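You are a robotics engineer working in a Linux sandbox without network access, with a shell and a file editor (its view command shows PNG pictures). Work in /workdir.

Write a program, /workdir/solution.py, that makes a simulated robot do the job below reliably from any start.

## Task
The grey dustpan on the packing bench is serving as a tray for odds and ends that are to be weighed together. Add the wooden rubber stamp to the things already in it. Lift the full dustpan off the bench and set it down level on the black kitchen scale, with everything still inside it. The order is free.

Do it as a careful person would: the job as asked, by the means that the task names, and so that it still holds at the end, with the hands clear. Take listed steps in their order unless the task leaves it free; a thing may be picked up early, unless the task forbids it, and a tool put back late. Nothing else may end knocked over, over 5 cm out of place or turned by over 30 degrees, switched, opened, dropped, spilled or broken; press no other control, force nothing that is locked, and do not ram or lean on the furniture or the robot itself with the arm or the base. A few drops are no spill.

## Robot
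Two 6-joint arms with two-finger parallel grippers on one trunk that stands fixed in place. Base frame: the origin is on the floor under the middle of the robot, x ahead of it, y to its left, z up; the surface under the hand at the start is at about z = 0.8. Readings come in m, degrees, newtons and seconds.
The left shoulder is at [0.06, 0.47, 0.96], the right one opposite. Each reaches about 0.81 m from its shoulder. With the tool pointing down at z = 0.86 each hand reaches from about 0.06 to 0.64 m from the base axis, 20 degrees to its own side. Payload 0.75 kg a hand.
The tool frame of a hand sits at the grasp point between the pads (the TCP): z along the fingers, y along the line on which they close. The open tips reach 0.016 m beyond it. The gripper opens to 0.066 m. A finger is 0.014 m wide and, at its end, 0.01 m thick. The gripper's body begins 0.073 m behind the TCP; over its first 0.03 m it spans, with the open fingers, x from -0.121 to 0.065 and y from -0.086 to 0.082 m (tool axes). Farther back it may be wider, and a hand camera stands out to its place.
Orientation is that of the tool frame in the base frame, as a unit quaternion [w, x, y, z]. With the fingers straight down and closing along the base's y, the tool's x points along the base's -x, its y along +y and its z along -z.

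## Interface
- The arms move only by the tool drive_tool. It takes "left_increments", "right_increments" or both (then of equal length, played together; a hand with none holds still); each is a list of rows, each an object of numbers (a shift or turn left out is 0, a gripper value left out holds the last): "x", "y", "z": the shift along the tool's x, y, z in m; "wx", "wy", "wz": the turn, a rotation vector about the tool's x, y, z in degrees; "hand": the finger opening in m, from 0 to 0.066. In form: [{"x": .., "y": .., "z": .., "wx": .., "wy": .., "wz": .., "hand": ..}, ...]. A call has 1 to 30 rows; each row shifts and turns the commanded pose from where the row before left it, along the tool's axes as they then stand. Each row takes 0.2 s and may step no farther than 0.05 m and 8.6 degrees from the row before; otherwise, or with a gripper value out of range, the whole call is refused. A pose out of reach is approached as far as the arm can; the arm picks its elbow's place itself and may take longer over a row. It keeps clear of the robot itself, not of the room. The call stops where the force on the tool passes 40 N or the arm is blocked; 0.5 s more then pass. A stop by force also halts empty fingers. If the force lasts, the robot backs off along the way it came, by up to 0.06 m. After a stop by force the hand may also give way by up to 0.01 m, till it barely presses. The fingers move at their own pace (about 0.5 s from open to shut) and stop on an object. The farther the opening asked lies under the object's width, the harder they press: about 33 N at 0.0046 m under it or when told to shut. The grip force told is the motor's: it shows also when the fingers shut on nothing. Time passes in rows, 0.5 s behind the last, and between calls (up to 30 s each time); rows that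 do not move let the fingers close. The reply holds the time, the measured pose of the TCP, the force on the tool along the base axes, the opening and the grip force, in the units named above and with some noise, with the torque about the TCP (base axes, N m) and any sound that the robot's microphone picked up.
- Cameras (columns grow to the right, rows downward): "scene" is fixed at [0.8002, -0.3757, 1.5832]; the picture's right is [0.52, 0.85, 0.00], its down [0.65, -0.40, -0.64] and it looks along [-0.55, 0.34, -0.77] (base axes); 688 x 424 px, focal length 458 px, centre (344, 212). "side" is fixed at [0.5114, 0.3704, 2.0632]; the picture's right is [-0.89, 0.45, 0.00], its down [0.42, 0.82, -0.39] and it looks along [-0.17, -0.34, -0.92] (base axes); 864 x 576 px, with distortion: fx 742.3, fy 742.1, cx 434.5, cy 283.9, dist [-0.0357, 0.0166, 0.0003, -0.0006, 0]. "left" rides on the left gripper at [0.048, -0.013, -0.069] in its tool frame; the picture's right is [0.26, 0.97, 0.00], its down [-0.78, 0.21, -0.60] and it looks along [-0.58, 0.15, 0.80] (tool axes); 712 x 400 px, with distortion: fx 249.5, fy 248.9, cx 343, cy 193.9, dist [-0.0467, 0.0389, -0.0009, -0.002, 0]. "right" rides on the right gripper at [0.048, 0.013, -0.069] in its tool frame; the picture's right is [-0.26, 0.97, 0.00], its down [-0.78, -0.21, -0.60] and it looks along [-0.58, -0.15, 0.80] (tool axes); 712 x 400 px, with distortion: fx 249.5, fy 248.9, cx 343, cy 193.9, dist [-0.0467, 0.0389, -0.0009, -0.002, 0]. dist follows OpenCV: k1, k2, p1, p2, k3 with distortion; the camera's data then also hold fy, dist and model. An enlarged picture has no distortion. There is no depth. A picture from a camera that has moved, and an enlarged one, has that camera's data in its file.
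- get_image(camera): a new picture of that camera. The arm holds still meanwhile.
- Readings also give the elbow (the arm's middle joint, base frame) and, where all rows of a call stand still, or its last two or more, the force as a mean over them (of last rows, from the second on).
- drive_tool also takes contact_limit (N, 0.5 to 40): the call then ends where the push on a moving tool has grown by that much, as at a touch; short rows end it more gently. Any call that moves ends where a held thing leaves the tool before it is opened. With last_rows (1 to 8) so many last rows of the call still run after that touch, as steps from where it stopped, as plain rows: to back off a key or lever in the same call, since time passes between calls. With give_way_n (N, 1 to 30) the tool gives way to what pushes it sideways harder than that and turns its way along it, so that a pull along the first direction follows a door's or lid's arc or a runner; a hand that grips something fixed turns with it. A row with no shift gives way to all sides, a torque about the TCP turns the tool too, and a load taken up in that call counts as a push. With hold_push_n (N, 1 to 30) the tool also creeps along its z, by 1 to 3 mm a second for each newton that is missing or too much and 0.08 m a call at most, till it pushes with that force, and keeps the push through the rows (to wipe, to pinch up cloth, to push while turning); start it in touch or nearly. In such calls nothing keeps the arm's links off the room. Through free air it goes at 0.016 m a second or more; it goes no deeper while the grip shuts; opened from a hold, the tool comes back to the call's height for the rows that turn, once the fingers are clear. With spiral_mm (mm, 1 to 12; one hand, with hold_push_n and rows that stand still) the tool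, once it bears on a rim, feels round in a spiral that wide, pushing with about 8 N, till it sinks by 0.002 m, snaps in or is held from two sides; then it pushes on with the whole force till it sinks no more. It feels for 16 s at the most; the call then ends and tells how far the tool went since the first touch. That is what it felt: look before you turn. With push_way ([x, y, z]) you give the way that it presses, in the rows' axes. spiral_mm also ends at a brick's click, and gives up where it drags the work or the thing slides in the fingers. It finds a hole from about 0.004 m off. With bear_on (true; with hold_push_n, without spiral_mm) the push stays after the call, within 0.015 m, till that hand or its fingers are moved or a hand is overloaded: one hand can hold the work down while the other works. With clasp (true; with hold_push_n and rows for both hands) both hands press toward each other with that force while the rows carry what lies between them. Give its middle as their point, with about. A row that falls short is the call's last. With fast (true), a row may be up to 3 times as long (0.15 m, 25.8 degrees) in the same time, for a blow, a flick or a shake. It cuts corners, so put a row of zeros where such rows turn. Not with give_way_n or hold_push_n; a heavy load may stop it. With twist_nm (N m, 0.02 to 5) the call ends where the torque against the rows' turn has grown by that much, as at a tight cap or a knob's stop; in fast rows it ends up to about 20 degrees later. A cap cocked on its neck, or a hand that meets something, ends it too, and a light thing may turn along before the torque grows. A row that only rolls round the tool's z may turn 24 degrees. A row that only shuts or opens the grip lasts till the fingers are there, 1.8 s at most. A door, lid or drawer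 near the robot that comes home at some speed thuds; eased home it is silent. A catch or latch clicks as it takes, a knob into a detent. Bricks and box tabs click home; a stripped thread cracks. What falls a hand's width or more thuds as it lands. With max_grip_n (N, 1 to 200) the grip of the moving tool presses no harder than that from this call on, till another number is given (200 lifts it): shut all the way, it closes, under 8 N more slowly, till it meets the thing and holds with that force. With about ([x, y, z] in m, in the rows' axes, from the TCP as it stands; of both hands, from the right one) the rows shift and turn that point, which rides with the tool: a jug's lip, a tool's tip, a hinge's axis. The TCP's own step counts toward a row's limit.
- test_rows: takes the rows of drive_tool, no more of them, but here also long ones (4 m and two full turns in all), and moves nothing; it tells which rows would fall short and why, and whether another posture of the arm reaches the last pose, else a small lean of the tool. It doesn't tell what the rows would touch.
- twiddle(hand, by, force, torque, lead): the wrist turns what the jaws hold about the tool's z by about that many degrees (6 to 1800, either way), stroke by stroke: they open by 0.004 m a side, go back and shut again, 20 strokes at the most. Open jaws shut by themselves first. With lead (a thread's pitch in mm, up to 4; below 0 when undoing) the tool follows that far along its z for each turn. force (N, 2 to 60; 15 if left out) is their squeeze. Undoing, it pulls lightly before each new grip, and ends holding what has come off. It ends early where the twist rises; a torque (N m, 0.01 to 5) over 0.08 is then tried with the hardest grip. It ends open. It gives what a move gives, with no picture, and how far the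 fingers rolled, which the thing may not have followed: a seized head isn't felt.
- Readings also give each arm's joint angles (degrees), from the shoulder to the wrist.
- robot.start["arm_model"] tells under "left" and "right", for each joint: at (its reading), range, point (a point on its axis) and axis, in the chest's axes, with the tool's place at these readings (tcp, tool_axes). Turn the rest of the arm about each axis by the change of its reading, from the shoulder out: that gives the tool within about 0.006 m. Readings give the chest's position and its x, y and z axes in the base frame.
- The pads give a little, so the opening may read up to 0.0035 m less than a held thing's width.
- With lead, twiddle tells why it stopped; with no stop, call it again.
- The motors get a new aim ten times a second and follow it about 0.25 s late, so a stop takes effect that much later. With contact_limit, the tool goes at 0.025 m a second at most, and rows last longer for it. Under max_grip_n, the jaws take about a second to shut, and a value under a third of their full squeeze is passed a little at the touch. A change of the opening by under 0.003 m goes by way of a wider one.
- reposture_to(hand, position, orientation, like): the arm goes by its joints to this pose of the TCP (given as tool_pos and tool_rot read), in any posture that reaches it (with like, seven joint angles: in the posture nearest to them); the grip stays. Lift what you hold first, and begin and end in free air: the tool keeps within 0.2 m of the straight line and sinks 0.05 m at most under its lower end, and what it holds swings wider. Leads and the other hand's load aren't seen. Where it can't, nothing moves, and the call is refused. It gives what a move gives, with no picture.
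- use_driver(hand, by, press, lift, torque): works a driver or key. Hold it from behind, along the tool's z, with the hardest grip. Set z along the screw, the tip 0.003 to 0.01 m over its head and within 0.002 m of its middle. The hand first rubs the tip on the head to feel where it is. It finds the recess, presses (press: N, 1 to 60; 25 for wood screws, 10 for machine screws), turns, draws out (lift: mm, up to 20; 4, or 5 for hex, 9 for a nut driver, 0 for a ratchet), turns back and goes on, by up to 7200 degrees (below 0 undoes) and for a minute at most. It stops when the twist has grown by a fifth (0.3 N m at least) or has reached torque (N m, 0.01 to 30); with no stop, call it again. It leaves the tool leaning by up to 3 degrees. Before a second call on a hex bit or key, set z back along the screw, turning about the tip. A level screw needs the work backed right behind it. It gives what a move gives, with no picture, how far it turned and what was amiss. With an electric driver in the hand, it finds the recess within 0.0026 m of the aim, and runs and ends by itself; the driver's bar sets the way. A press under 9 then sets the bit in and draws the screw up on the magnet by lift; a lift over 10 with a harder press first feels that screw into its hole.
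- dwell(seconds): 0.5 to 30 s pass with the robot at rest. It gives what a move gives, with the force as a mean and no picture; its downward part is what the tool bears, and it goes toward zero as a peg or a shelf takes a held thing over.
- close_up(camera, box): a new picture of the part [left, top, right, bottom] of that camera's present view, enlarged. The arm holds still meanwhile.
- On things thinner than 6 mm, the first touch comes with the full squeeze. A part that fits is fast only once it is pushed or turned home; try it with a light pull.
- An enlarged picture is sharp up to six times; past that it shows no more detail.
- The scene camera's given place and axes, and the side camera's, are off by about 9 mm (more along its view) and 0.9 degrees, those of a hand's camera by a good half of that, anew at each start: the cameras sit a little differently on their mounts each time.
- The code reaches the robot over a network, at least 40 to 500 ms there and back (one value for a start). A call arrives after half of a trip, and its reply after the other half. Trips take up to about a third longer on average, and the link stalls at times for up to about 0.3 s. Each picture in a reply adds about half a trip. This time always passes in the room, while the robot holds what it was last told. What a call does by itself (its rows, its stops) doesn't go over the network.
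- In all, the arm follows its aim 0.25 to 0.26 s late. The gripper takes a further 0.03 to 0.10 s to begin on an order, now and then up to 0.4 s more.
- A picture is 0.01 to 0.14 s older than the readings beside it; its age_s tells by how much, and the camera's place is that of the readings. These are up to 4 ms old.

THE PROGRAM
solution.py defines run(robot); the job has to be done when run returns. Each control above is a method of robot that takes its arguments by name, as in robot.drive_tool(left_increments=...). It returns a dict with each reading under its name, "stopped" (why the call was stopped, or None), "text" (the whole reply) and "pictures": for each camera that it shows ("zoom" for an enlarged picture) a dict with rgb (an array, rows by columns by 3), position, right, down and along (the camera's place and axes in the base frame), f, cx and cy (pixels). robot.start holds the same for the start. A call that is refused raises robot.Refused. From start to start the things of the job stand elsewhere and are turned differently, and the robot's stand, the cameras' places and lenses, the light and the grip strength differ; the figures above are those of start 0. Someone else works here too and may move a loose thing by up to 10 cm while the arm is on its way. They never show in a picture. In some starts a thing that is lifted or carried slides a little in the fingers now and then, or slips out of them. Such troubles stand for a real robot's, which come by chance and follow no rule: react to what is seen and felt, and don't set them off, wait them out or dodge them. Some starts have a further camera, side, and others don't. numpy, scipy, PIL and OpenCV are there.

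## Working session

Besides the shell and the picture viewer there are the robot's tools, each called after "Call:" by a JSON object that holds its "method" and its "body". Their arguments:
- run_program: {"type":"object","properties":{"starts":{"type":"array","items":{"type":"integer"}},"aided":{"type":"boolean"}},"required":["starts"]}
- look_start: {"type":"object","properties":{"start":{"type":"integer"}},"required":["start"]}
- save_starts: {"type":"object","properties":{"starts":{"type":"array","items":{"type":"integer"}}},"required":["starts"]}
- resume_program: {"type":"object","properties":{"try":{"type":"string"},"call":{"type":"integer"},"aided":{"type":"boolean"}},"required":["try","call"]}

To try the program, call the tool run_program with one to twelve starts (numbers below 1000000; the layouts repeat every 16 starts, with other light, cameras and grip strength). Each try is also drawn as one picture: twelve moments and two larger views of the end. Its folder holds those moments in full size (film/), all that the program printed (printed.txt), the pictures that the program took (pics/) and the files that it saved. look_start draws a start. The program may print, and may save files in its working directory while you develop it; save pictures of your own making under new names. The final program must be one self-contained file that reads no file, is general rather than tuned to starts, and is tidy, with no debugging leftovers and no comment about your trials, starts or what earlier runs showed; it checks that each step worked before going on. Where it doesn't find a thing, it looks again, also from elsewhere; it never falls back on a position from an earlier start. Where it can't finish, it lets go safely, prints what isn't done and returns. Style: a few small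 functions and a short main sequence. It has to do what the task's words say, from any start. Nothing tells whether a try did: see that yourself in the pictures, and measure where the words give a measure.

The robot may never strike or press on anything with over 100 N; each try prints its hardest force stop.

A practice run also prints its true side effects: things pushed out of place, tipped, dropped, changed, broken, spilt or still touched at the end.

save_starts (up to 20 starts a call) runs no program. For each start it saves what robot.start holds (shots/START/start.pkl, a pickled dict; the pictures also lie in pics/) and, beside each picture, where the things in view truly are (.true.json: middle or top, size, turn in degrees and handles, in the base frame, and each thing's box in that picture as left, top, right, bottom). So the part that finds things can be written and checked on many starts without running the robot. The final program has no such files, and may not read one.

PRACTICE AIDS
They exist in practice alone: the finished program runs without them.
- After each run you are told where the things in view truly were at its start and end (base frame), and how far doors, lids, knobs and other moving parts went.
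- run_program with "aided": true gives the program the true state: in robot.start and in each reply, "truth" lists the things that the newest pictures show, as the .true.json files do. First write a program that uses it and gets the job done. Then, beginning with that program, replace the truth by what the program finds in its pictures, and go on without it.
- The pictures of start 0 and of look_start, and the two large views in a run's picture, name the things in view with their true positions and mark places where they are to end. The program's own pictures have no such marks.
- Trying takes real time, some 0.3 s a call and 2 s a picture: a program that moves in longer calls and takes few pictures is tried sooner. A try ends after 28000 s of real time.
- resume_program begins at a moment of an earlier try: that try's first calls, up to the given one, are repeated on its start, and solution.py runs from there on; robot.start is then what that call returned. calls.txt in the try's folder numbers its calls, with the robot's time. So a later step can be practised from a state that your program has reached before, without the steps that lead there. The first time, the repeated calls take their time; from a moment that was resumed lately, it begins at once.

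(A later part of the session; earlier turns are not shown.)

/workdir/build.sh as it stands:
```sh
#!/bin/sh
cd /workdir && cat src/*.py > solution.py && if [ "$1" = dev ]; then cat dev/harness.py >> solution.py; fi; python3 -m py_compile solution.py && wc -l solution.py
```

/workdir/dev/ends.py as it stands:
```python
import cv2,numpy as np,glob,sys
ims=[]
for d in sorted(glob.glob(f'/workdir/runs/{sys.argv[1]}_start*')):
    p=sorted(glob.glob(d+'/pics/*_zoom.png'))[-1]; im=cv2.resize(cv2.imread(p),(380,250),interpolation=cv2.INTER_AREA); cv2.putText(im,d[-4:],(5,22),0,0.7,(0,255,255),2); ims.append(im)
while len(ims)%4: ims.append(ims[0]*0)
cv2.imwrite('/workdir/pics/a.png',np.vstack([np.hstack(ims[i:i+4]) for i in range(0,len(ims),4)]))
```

View /workdir/pics/a.png

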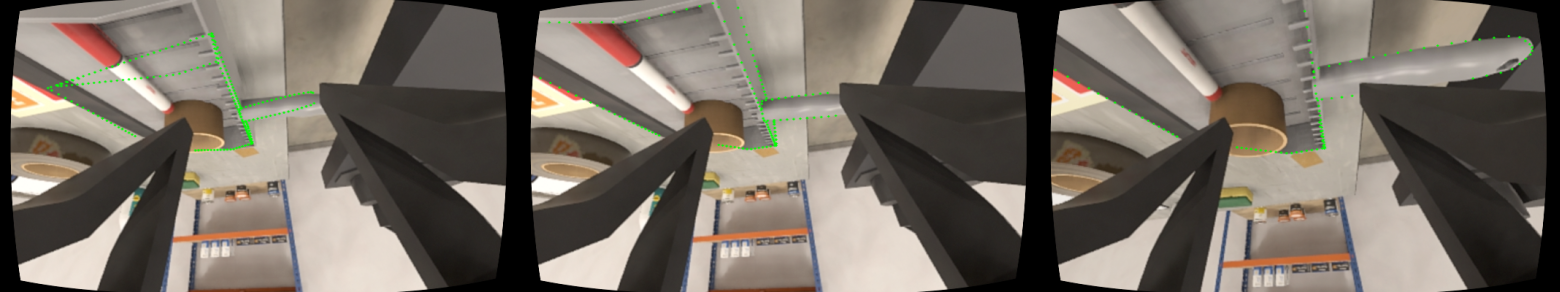

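```bash
cd /workdir; ./build.sh; cp solution.py solution_clean_v8.py; rm -rf src_v8; cp -r src src_v8; diff solution_clean_v7.py solution.py
```

```text
1035 solution.py
348c348
<     """The best of many fits that begin around a pose, and its match. Among parallel edges, a search may end on the wrong ones."""
---
>     """The best of many fits that begin around a pose. Among parallel edges, a search may end on the wrong ones."""
353c353,360
<     return best
---
>     return best[0]
> 
> 
> def agreed(views, shape, poses, spread):
>     """Of these poses the one that fits all the pictures best, as the last one shows it, and its match there."""
>     tracks = [[refine(view, shape, pose, spread) for view in views] for pose in poses]
>     best = max(tracks, key=lambda track: sum(match(view, shape, pose) for view, pose in zip(views, track)))
>     return best[-1], match(views[-1], shape, best[-1])
833c840
<     pose, aim = thing.pose, thing.pose @ grasp
---
>     pose, aim, views = thing.pose, thing.pose @ grasp, []
839,842c846,850
<         view = arm.look()
<         pose, quality = search(view, thing.shape, [pose] * 8, leeway)
<         if flat and distance and pose is not None:
<             pose, quality = polish(view, thing.shape, pose, spread(0.025, 0.018, 5, 4))
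---
>         views.append(arm.look())
>         before, (pose, quality) = pose, search(views[-1], thing.shape, [pose] * 8, leeway)
>         if flat and pose is not None:
>             pose = polish(views[-1], thing.shape, pose, spread(0.025, 0.018, 5, 4))
>             pose, quality = agreed(views, thing.shape, (before, pose), spread(0.002, 0.002, 1, 1))
```

Call:
{"method": "run_program", "body": {"starts": [2095,2096,2097,2098,2099,2100,2101,2102,2103,2104,2105,2106]}}

```text
start 2095: the program ran to its end; ended at 220 s after 135 calls; force stops 0; side effects: none; picture: runs/051_start2095/film.png
truly, at the start (base frame, m): rubber stamp middle [0.428, -0.045, 0.839], turned -38.0 degrees; dustpan top [0.4, 0.187, 0.805], turned 0.0 degrees; dustpan middle [0.362, 0.187, 0.832], turned 0.0 degrees; kitchen scale pan top [0.375, -0.232, 0.824], turned 0.0 degrees; kitchen scale middle [0.375, -0.25, 0.812], turned 0.0 degrees; marker pen middle [0.425, 0.137, 0.813], turned -90.0 degrees; empty tape core middle [0.4, 0.247, 0.828], turned -90.0 degrees; this way up label middle [0.548, -0.103, 0.801], turned -90.0 degrees; kitchen scale tare button middle [0.453, -0.356, 0.825], slid to -0.0 (shut 0.0, open 0.002); fragile label middle [0.548, 0.003, 0.801], turned -90.0 degrees; packing slip middle [0.56, -0.262, 0.8]; label backing sheet middle [0.585, -0.05, 0.8], turned -90.0 degrees; checked label middle [0.621, -0.103, 0.801], turned -90.0 degrees; heavy label middle [0.621, 0.003, 0.801], turned -90.0 degrees; packing slip middle [0.56, -0.425, 0.8]
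truly, at the end (base frame, m): rubber stamp middle [0.359, -0.238, 0.867], turned -102.0 degrees; dustpan top [0.38, -0.21, 0.829], turned -1.0 degrees; dustpan middle [0.342, -0.209, 0.856], turned -1.0 degrees; kitchen scale pan top [0.375, -0.232, 0.824], turned 0.0 degrees; kitchen scale tare button middle [0.453, -0.356, 0.825], slid to -0.0 (shut 0.0, open 0.002); marker pen middle [0.397, -0.26, 0.836], turned -91.0 degrees; kitchen scale middle [0.375, -0.25, 0.812], turned 0.0 degrees; empty tape core middle [0.38, -0.149, 0.852], turned -90.0 degrees
truly, parts that move: kitchen scale tare button slides from 0 (shut) to 2 (open) mm: -0 at the start, -0 to -0 on the way, -0 at the end
Done: the dustpan is on the scale, with the stamp and its other things in it.

start 2096: the program ran to its end; ended at 211 s after 135 calls; force stops 0; side effects: none; picture: runs/051_start2096/film.png
truly, at the start (base frame, m): rubber stamp middle [0.363, -0.114, 0.839], turned -146.0 degrees; dustpan top [0.4, 0.137, 0.805], turned 0.0 degrees; dustpan middle [0.362, 0.137, 0.832], turned 0.0 degrees; kitchen scale pan top [0.375, -0.282, 0.824], turned 0.0 degrees; marker pen middle [0.425, 0.087, 0.813], turned -90.0 degrees; empty tape core middle [0.4, 0.197, 0.828], turned -90.0 degrees; kitchen scale middle [0.375, -0.3, 0.812], turned 0.0 degrees; fragile label middle [0.548, -0.047, 0.801], turned -90.0 degrees; this way up label middle [0.548, -0.153, 0.801], turned -90.0 degrees; label backing sheet middle [0.585, -0.1, 0.8], turned -90.0 degrees; heavy label middle [0.621, -0.047, 0.801], turned -90.0 degrees; kitchen scale tare button middle [0.453, -0.406, 0.825], slid to -0.0 (shut 0.0, open 0.002); packing slip middle [0.56, -0.312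, 0.8]; sponge middle [0.57, 0.34, 0.816]; spare tape roll middle [0.705, 0.11, 0.824], turned -90.0 degrees; checked label middle [0.621, -0.153, 0.801], turned -90.0 degrees
truly, at the end (base frame, m): rubber stamp middle [0.348, -0.28, 0.866], turned -82.0 degrees; dustpan top [0.377, -0.257, 0.829], turned -1.0 degrees; dustpan middle [0.339, -0.257, 0.856], turned -1.0 degrees; kitchen scale pan top [0.375, -0.282, 0.824], turned 0.0 degrees; marker pen middle [0.401, -0.308, 0.837], turned -91.0 degrees; kitchen scale tare button middle [0.453, -0.406, 0.825], slid to -0.0 (shut 0.0, open 0.002); kitchen scale middle [0.375, -0.3, 0.812], turned 0.0 degrees; empty tape core middle [0.377, -0.197, 0.852], turned -91.0 degrees
truly, parts that move: kitchen scale tare button slides from 0 (shut) to 2 (open) mm: -0 at the start, -0 to -0 on the way, -0 at the end
Done: the dustpan is on the scale, with the stamp and its other things in it.

start 2097: the program ran to its end; ended at 202 s after 130 calls; force stops 0; side effects: none; picture: runs/051_start2097/film.png
truly, at the start (base frame, m): rubber stamp middle [0.459, -0.114, 0.839], turned 12.0 degrees; dustpan top [0.4, 0.137, 0.805], turned 0.0 degrees; dustpan middle [0.362, 0.137, 0.832], turned 0.0 degrees; kitchen scale pan top [0.375, -0.282, 0.824], turned 0.0 degrees; marker pen middle [0.425, 0.087, 0.813], turned -90.0 degrees; empty tape core middle [0.4, 0.197, 0.828], turned -90.0 degrees; kitchen scale middle [0.375, -0.3, 0.812], turned 0.0 degrees; fragile label middle [0.548, -0.047, 0.801], turned -90.0 degrees; this way up label middle [0.548, -0.153, 0.801], turned -90.0 degrees; kitchen scale tare button middle [0.453, -0.406, 0.825], slid to -0.0 (shut 0.0, open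 0.002); label backing sheet middle [0.585, -0.1, 0.8], turned -90.0 degrees; heavy label middle [0.621, -0.047, 0.801], turned -90.0 degrees
truly, at the end (base frame, m): rubber stamp middle [0.354, -0.312, 0.867], turned 86.0 degrees; dustpan top [0.374, -0.266, 0.829], turned -1.0 degrees; dustpan middle [0.336, -0.265, 0.856], turned -1.0 degrees; kitchen scale pan top [0.375, -0.282, 0.824], turned 0.0 degrees; marker pen middle [0.398, -0.317, 0.837], turned -91.0 degrees; kitchen scale tare button middle [0.453, -0.406, 0.825], slid to -0.0 (shut 0.0, open 0.002); kitchen scale middle [0.375, -0.3, 0.812], turned 0.0 degrees; empty tape core middle [0.374, -0.206, 0.852], turned -91.0 degrees
truly, parts that move: kitchen scale tare button slides from 0 (shut) to 2 (open) mm: -0 at the start, -0 to -0 on the way, -0 at the end; top desk pedestal drawer slides from 0 (shut) to 455 (open) mm: 0 at the start, 0 to 0 on the way, 0 at the end
Done: the dustpan is on the scale, with the stamp and its other things in it.

start 2098: the program ran to its end; ended at 227 s after 144 calls; force stops 0; side effects: none; picture: runs/051_start2098/film.png
truly, at the start (base frame, m): rubber stamp middle [0.421, -0.145, 0.839], turned -156.0 degrees; dustpan top [0.45, 0.087, 0.805], turned 0.0 degrees; dustpan middle [0.412, 0.087, 0.832], turned 0.0 degrees; kitchen scale pan top [0.425, -0.332, 0.824], turned 0.0 degrees; empty tape core middle [0.45, 0.147, 0.828], turned -90.0 degrees; marker pen middle [0.475, 0.037, 0.813], turned -90.0 degrees; kitchen scale middle [0.425, -0.35, 0.812], turned 0.0 degrees; fragile label middle [0.598, -0.097, 0.801], turned -90.0 degrees; this way up label middle [0.598, -0.203, 0.801], turned -90.0 degrees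; sponge middle [0.62, 0.29, 0.816]; label backing sheet middle [0.635, -0.15, 0.8], turned -90.0 degrees; heavy label middle [0.671, -0.097, 0.801], turned -90.0 degrees; kitchen scale tare button middle [0.503, -0.456, 0.825], slid to -0.0 (shut 0.0, open 0.002); spare tape roll middle [0.755, 0.06, 0.824], turned -90.0 degrees; packing slip middle [0.61, -0.362, 0.8]
truly, at the end (base frame, m): rubber stamp middle [0.406, -0.335, 0.867], turned -98.0 degrees; dustpan top [0.427, -0.31, 0.829], turned -2.0 degrees; dustpan middle [0.389, -0.308, 0.856], turned -2.0 degrees; kitchen scale pan top [0.425, -0.332, 0.824], turned 0.0 degrees; marker pen middle [0.452, -0.359, 0.837], turned -91.0 degrees; kitchen scale middle [0.425, -0.35, 0.812], turned 0.0 degrees; empty tape core middle [0.43, -0.251, 0.852], turned -94.0 degrees; kitchen scale tare button middle [0.503, -0.456, 0.825], slid to -0.0 (shut 0.0, open 0.002)
truly, parts that move: kitchen scale tare button slides from 0 (shut) to 2 (open) mm: -0 at the start, -0 to -0 on the way, -0 at the end; top desk pedestal drawer slides from 0 (shut) to 455 (open) mm: 0 at the start, 0 to 0 on the way, 0 at the end
Done: the dustpan is on the scale, with the stamp and its other things in it.

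start 2099: the program ran to its end; ended at 195 s after 134 calls; force stops 0; side effects: none; picture: runs/051_start2099/film.png
truly, at the start (base frame, m): rubber stamp middle [0.468, -0.102, 0.839], turned 81.0 degrees; dustpan top [0.45, 0.137, 0.805], turned 0.0 degrees; dustpan middle [0.412, 0.137, 0.832], turned 0.0 degrees; kitchen scale pan top [0.425, -0.282, 0.824], turned 0.0 degrees; marker pen middle [0.475, 0.087, 0.813], turned -90.0 degrees; empty tape core middle [0.45, 0.198, 0.828], turned -90.0 degrees; kitchen scale middle [0.425, -0.3, 0.812], turned 0.0 degrees; fragile label middle [0.598, -0.047, 0.801], turned -90.0 degrees; kitchen scale tare button middle [0.503, -0.406, 0.825], slid to -0.0 (shut 0.0, open 0.002); this way up label middle [0.598, -0.153, 0.801], turned -90.0 degrees; label backing sheet middle [0.635, -0.1, 0.8], turned -90.0 degrees; heavy label middle [0.671, -0.047, 0.801], turned -90.0 degrees; packing slip middle [0.61, -0.312, 0.8]; sponge middle [0.62, 0.34, 0.816]
truly, at the end (base frame, m): rubber stamp middle [0.401, -0.283, 0.867], turned 95.0 degrees; dustpan top [0.425, -0.258, 0.829], turned -2.0 degrees; dustpan middle [0.387, -0.256, 0.856], turned -2.0 degrees; kitchen scale pan top [0.425, -0.282, 0.824], turned 0.0 degrees; marker pen middle [0.447, -0.309, 0.837], turned -92.0 degrees; kitchen scale middle [0.425, -0.3, 0.812], turned 0.0 degrees; kitchen scale tare button middle [0.503, -0.406, 0.825], slid to -0.0 (shut 0.0, open 0.002); empty tape core middle [0.425, -0.197, 0.852], turned -92.0 degrees
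truly, parts that move: kitchen scale tare button slides from 0 (shut) to 2 (open) mm: -0 at the start, -0 to -0 on the way, -0 at the end; top desk pedestal drawer slides from 0 (shut) to 455 (open) mm: 0 at the start, 0 to 0 on the way, 0 at the end
Done: the dustpan is on the scale, with the stamp and its other things in it.

start 2100: the program ran to its end; ended at 241 s after 170 calls; force stops 0; side effects: none; picture: runs/051_start2100/film.png
truly, at the start (base frame, m): rubber stamp middle [0.442, 0.011, 0.839], turned -22.0 degrees; dustpan top [0.45, 0.187, 0.805], turned 0.0 degrees; dustpan middle [0.412, 0.187, 0.832], turned 0.0 degrees; kitchen scale pan top [0.425, -0.232, 0.824], turned 0.0 degrees; empty tape core middle [0.45, 0.247, 0.828], turned -90.0 degrees; marker pen middle [0.475, 0.137, 0.813], turned -90.0 degrees; kitchen scale middle [0.425, -0.25, 0.812], turned 0.0 degrees; this way up label middle [0.598, -0.103, 0.801], turned -90.0 degrees; kitchen scale tare button middle [0.503, -0.356, 0.825], slid to -0.0 (shut 0.0, open 0.002); fragile label middle [0.598, 0.003, 0.801], turned -90.0 degrees; label backing sheet middle [0.635, -0.05, 0.8], turned -90.0 degrees; packing slip middle [0.61, -0.262, 0.8]; checked label middle [0.671, -0.103, 0.801], turned -90.0 degrees; heavy label middle [0.671, 0.003, 0.801], turned -90.0 degrees; sponge middle [0.62, 0.39, 0.816]
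truly, at the end (base frame, m): rubber stamp middle [0.388, -0.229, 0.866], turned -101.0 degrees; dustpan top [0.417, -0.214, 0.829], turned 0.0 degrees; dustpan middle [0.38, -0.215, 0.856], turned 0.0 degrees; kitchen scale pan top [0.425, -0.232, 0.824], turned 0.0 degrees; marker pen middle [0.434, -0.265, 0.836], turned -90.0 degrees; kitchen scale tare button middle [0.503, -0.356, 0.825], slid to -0.0 (shut 0.0, open 0.002); kitchen scale middle [0.425, -0.25, 0.812], turned 0.0 degrees
truly, parts that move: kitchen scale tare button slides from 0 (shut) to 2 (open) mm: -0 at the start, -0 to -0 on the way, -0 at the end; top desk pedestal drawer slides from 0 (shut) to 455 (open) mm: 0 at the start, 0 to 0 on the way, 0 at the end
Looking again, since the dustpan slid in the fingers.
Done: the dustpan is on the scale, with the stamp and its other things in it.

start 2101: the program ran to its end; ended at 264 s after 155 calls; force stops 0; side effects: none; picture: runs/051_start2101/film.png
truly, at the start (base frame, m): rubber stamp middle [0.454, 0.021, 0.839], turned -11.0 degrees; dustpan top [0.45, 0.187, 0.805], turned 0.0 degrees; dustpan middle [0.412, 0.187, 0.832], turned 0.0 degrees; kitchen scale pan top [0.425, -0.232, 0.824], turned 0.0 degrees; empty tape core middle [0.45, 0.248, 0.828], turned -90.0 degrees; kitchen scale middle [0.425, -0.25, 0.812], turned 0.0 degrees; marker pen middle [0.475, 0.137, 0.813], turned -90.0 degrees; this way up label middle [0.598, -0.103, 0.801], turned -90.0 degrees; kitchen scale tare button middle [0.503, -0.356, 0.825], slid to -0.0 (shut 0.0, open 0.002); fragile label middle [0.598, 0.003, 0.801], turned -90.0 degrees; label backing sheet middle [0.635, -0.05, 0.8], turned -90.0 degrees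; packing slip middle [0.61, -0.262, 0.8]; sponge middle [0.62, 0.39, 0.816]; checked label middle [0.671, -0.103, 0.801], turned -90.0 degrees; heavy label middle [0.671, 0.003, 0.801], turned -90.0 degrees
truly, at the end (base frame, m): rubber stamp middle [0.409, -0.229, 0.867], turned -82.0 degrees; dustpan top [0.429, -0.209, 0.829], turned -1.0 degrees; dustpan middle [0.391, -0.208, 0.856], turned -1.0 degrees; kitchen scale pan top [0.425, -0.232, 0.824], turned 0.0 degrees; marker pen middle [0.442, -0.259, 0.836], turned -92.0 degrees; kitchen scale tare button middle [0.503, -0.356, 0.825], slid to -0.0 (shut 0.0, open 0.002); kitchen scale middle [0.425, -0.25, 0.812], turned 0.0 degrees
truly, parts that move: kitchen scale tare button slides from 0 (shut) to 2 (open) mm: -0 at the start, -0 to -0 on the way, -0 at the end; top desk pedestal drawer slides from 0 (shut) to 455 (open) mm: 0 at the start, 0 to 0 on the way, 0 at the end
Looking again, since the dustpan slid in the fingers.
Looking again, since the right arm was stopped: stopped in row 1 (right hand): the held thing left the tool; the commanded pose is now the measured one.
Done: the dustpan is on the scale, with the stamp and its other things in it.

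start 2102: the program ran to its end; ended at 223 s after 161 calls; force stops 0; side effects: none; picture: runs/051_start2102/film.png
truly, at the start (base frame, m): rubber stamp middle [0.396, -0.109, 0.839], turned -75.0 degrees; dustpan top [0.4, 0.137, 0.805], turned 0.0 degrees; dustpan middle [0.362, 0.137, 0.832], turned 0.0 degrees; kitchen scale pan top [0.375, -0.282, 0.824], turned 0.0 degrees; kitchen scale middle [0.375, -0.3, 0.812], turned 0.0 degrees; this way up label middle [0.548, -0.153, 0.801], turned -90.0 degrees; kitchen scale tare button middle [0.453, -0.406, 0.825], slid to -0.0 (shut 0.0, open 0.002); empty tape core middle [0.4, 0.198, 0.828], turned -90.0 degrees; packing slip middle [0.56, -0.312, 0.8]; marker pen middle [0.425, 0.087, 0.813], turned -90.0 degrees; fragile label middle [0.548, -0.047, 0.801], turned -90.0 degrees; label backing sheet middle [0.585, -0.1, 0.8], turned -90.0 degrees; checked label middle [0.621, -0.153, 0.801], turned -90.0 degrees; heavy label middle [0.621, -0.047, 0.801], turned -90.0 degrees; packing slip middle [0.56, -0.475, 0.8]
truly, at the end (base frame, m): rubber stamp middle [0.338, -0.299, 0.843], turned -13.0 degrees; dustpan top [0.377, -0.259, 0.829], turned 0.0 degrees; dustpan middle [0.339, -0.259, 0.856], turned 0.0 degrees; kitchen scale pan top [0.375, -0.282, 0.824], turned 0.0 degrees; marker pen middle [0.402, -0.307, 0.837], turned -88.0 degrees; kitchen scale tare button middle [0.453, -0.406, 0.825], slid to -0.0 (shut 0.0, open 0.002); kitchen scale middle [0.375, -0.3, 0.812], turned 0.0 degrees; empty tape core middle [0.375, -0.198, 0.852], turned -89.0 degrees
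truly, parts that move: kitchen scale tare button slides from 0 (shut) to 2 (open) mm: -0 at the start, -0 to -0 on the way, -0 at the end; top desk pedestal drawer slides from 0 (shut) to 455 (open) mm: 0 at the start, 0 to 0 on the way, 0 at the end
Looking again, since the right arm was stopped: stopped in row 7 (right hand): the held thing left the tool; the commanded pose is now the measured one.
Done: the dustpan is on the scale, with the stamp and its other things in it.

start 2103: the program ran to its end; ended at 199 s after 129 calls; force stops 0; side effects: none; picture: runs/051_start2103/film.png
truly, at the start (base frame, m): rubber stamp middle [0.437, -0.103, 0.839], turned 53.0 degrees; dustpan top [0.4, 0.137, 0.805], turned 0.0 degrees; dustpan middle [0.362, 0.137, 0.832], turned 0.0 degrees; kitchen scale pan top [0.375, -0.282, 0.824], turned 0.0 degrees; empty tape core middle [0.4, 0.197, 0.828], turned -90.0 degrees; marker pen middle [0.425, 0.087, 0.813], turned -90.0 degrees; kitchen scale middle [0.375, -0.3, 0.812], turned 0.0 degrees; fragile label middle [0.548, -0.047, 0.801], turned -90.0 degrees; this way up label middle [0.548, -0.153, 0.801], turned -90.0 degrees; sponge middle [0.57, 0.34, 0.816]; kitchen scale tare button middle [0.453, -0.406, 0.825], slid to -0.0 (shut 0.0, open 0.002); heavy label middle [0.621, -0.047, 0.801], turned -90.0 degrees; label backing sheet middle [0.585, -0.1, 0.8], turned -90.0 degrees; packing slip middle [0.56, -0.312, 0.8]; spare tape roll middle [0.705, 0.11, 0.824], turned -90.0 degrees; checked label middle [0.621, -0.153, 0.801], turned -90.0 degrees
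truly, at the end (base frame, m): rubber stamp middle [0.362, -0.314, 0.867], turned 85.0 degrees; dustpan top [0.374, -0.26, 0.829], turned 1.0 degrees; dustpan middle [0.336, -0.26, 0.856], turned 1.0 degrees; kitchen scale pan top [0.375, -0.282, 0.824], turned 0.0 degrees; marker pen middle [0.391, -0.31, 0.836], turned -90.0 degrees; kitchen scale tare button middle [0.453, -0.406, 0.825], slid to -0.0 (shut 0.0, open 0.002); kitchen scale middle [0.375, -0.3, 0.812], turned 0.0 degrees; empty tape core middle [0.374, -0.2, 0.852], turned -89.0 degrees
truly, parts that move: kitchen scale tare button slides from 0 (shut) to 2 (open) mm: -0 at the start, -0 to -0 on the way, -0 at the end
Done: the dustpan is on the scale, with the stamp and its other things in it.

start 2104: the program ran to its end; ended at 215 s after 130 calls; force stops 0; side effects: none; picture: runs/051_start2104/film.png
truly, at the start (base frame, m): rubber stamp middle [0.476, -0.095, 0.839], turned -12.0 degrees; dustpan top [0.4, 0.137, 0.805], turned 0.0 degrees; dustpan middle [0.362, 0.137, 0.832], turned 0.0 degrees; kitchen scale pan top [0.375, -0.282, 0.824], turned 0.0 degrees; marker pen middle [0.425, 0.087, 0.813], turned -90.0 degrees; empty tape core middle [0.4, 0.198, 0.828], turned -90.0 degrees; kitchen scale middle [0.375, -0.3, 0.812], turned 0.0 degrees; fragile label middle [0.548, -0.047, 0.801], turned -90.0 degrees; this way up label middle [0.548, -0.153, 0.801], turned -90.0 degrees; label backing sheet middle [0.585, -0.1, 0.8], turned -90.0 degrees; heavy label middle [0.621, -0.047, 0.801], turned -90.0 degrees; kitchen scale tare button middle [0.453, -0.406, 0.825], slid to -0.0 (shut 0.0, open 0.002); packing slip middle [0.56, -0.312, 0.8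]; sponge middle [0.57, 0.34, 0.816]; checked label middle [0.621, -0.153, 0.801], turned -90.0 degrees; spare tape roll middle [0.705, 0.11, 0.824], turned -90.0 degrees
truly, at the end (base frame, m): rubber stamp middle [0.353, -0.283, 0.866], turned 92.0 degrees; dustpan top [0.379, -0.257, 0.829], turned 1.0 degrees; dustpan middle [0.341, -0.258, 0.856], turned 1.0 degrees; kitchen scale pan top [0.375, -0.282, 0.824], turned 0.0 degrees; marker pen middle [0.401, -0.309, 0.837], turned -90.0 degrees; kitchen scale tare button middle [0.453, -0.406, 0.825], slid to -0.0 (shut 0.0, open 0.002); kitchen scale middle [0.375, -0.3, 0.812], turned 0.0 degrees; empty tape core middle [0.376, -0.198, 0.852], turned -89.0 degrees
truly, parts that move: kitchen scale tare button slides from 0 (shut) to 2 (open) mm: -0 at the start, -0 to -0 on the way, -0 at the end
Done: the dustpan is on the scale, with the stamp and its other things in it.

start 2105: the program ran to its end; ended at 192 s after 128 calls; force stops 0; side effects: none; picture: runs/051_start2105/film.png
truly, at the start (base frame, m): rubber stamp middle [0.459, -0.071, 0.839], turned -13.0 degrees; dustpan top [0.45, 0.137, 0.805], turned 0.0 degrees; dustpan middle [0.412, 0.137, 0.832], turned 0.0 degrees; kitchen scale pan top [0.425, -0.282, 0.824], turned 0.0 degrees; empty tape core middle [0.45, 0.198, 0.828], turned -90.0 degrees; marker pen middle [0.475, 0.087, 0.813], turned -90.0 degrees; kitchen scale middle [0.425, -0.3, 0.812], turned 0.0 degrees; this way up label middle [0.598, -0.153, 0.801], turned -90.0 degrees; kitchen scale tare button middle [0.503, -0.406, 0.825], slid to -0.0 (shut 0.0, open 0.002); fragile label middle [0.598, -0.047, 0.801], turned -90.0 degrees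; label backing sheet middle [0.635, -0.1, 0.8], turned -90.0 degrees; packing slip middle [0.61, -0.312, 0.8]
truly, at the end (base frame, m): rubber stamp middle [0.416, -0.308, 0.867], turned -89.0 degrees; dustpan top [0.426, -0.26, 0.829], turned 0.0 degrees; dustpan middle [0.388, -0.26, 0.856], turned 0.0 degrees; kitchen scale pan top [0.425, -0.282, 0.824], turned 0.0 degrees; marker pen middle [0.442, -0.31, 0.836], turned -90.0 degrees; kitchen scale middle [0.425, -0.3, 0.812], turned 0.0 degrees; kitchen scale tare button middle [0.503, -0.406, 0.825], slid to -0.0 (shut 0.0, open 0.002); empty tape core middle [0.422, -0.199, 0.852], turned -90.0 degrees
truly, parts that move: kitchen scale tare button slides from 0 (shut) to 2 (open) mm: -0 at the start, -0 to -0 on the way, -0 at the end; top desk pedestal drawer slides from 0 (shut) to 455 (open) mm: 0 at the start, 0 to 0 on the way, 0 at the end
Done: the dustpan is on the scale, with the stamp and its other things in it.

start 2106: the program ran to its end; ended at 193 s after 126 calls; force stops 0; side effects: none; picture: runs/051_start2106/film.png
truly, at the start (base frame, m): rubber stamp middle [0.472, -0.15, 0.839], turned 140.0 degrees; dustpan top [0.4, 0.087, 0.805], turned 0.0 degrees; dustpan middle [0.362, 0.087, 0.832], turned 0.0 degrees; kitchen scale pan top [0.375, -0.332, 0.824], turned 0.0 degrees; empty tape core middle [0.4, 0.147, 0.828], turned -90.0 degrees; marker pen middle [0.425, 0.037, 0.813], turned -90.0 degrees; fragile label middle [0.548, -0.097, 0.801], turned -90.0 degrees; kitchen scale middle [0.375, -0.35, 0.812], turned 0.0 degrees; sponge middle [0.57, 0.29, 0.816]; heavy label middle [0.621, -0.097, 0.801], turned -90.0 degrees; label backing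 sheet middle [0.585, -0.15, 0.8], turned -90.0 degrees; this way up label middle [0.548, -0.203, 0.801], turned -90.0 degrees; spare tape roll middle [0.705, 0.06, 0.824], turned -90.0 degrees; kitchen scale tare button middle [0.453, -0.456, 0.825], slid to -0.0 (shut 0.0, open 0.002); checked label middle [0.621, -0.203, 0.801], turned -90.0 degrees; packing slip middle [0.56, -0.362, 0.8]
truly, at the end (base frame, m): rubber stamp middle [0.347, -0.326, 0.866], turned 91.0 degrees; dustpan top [0.372, -0.306, 0.829], turned -1.0 degrees; dustpan middle [0.334, -0.306, 0.856], turned -1.0 degrees; kitchen scale pan top [0.375, -0.332, 0.824], turned 0.0 degrees; marker pen middle [0.385, -0.358, 0.836], turned -93.0 degrees; kitchen scale middle [0.375, -0.35, 0.812], turned 0.0 degrees; kitchen scale tare button middle [0.453, -0.456, 0.825], slid to -0.0 (shut 0.0, open 0.002); empty tape core middle [0.375, -0.246, 0.852], turned -92.0 degrees
truly, parts that move: kitchen scale tare button slides from 0 (shut) to 2 (open) mm: -0 at the start, -0 to -0 on the way, -0 at the end
Looking again, since the dustpan slid in the fingers.
Looking again, since the right arm was stopped: stopped in row 1 (right hand): the held thing left the tool; the commanded pose is now the measured one.
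Done: the dustpan is on the scale, with the stamp and its other things in it.
```

```bash
cd /workdir; python3 dev/ends.py 051
```

```text
(no output)
```

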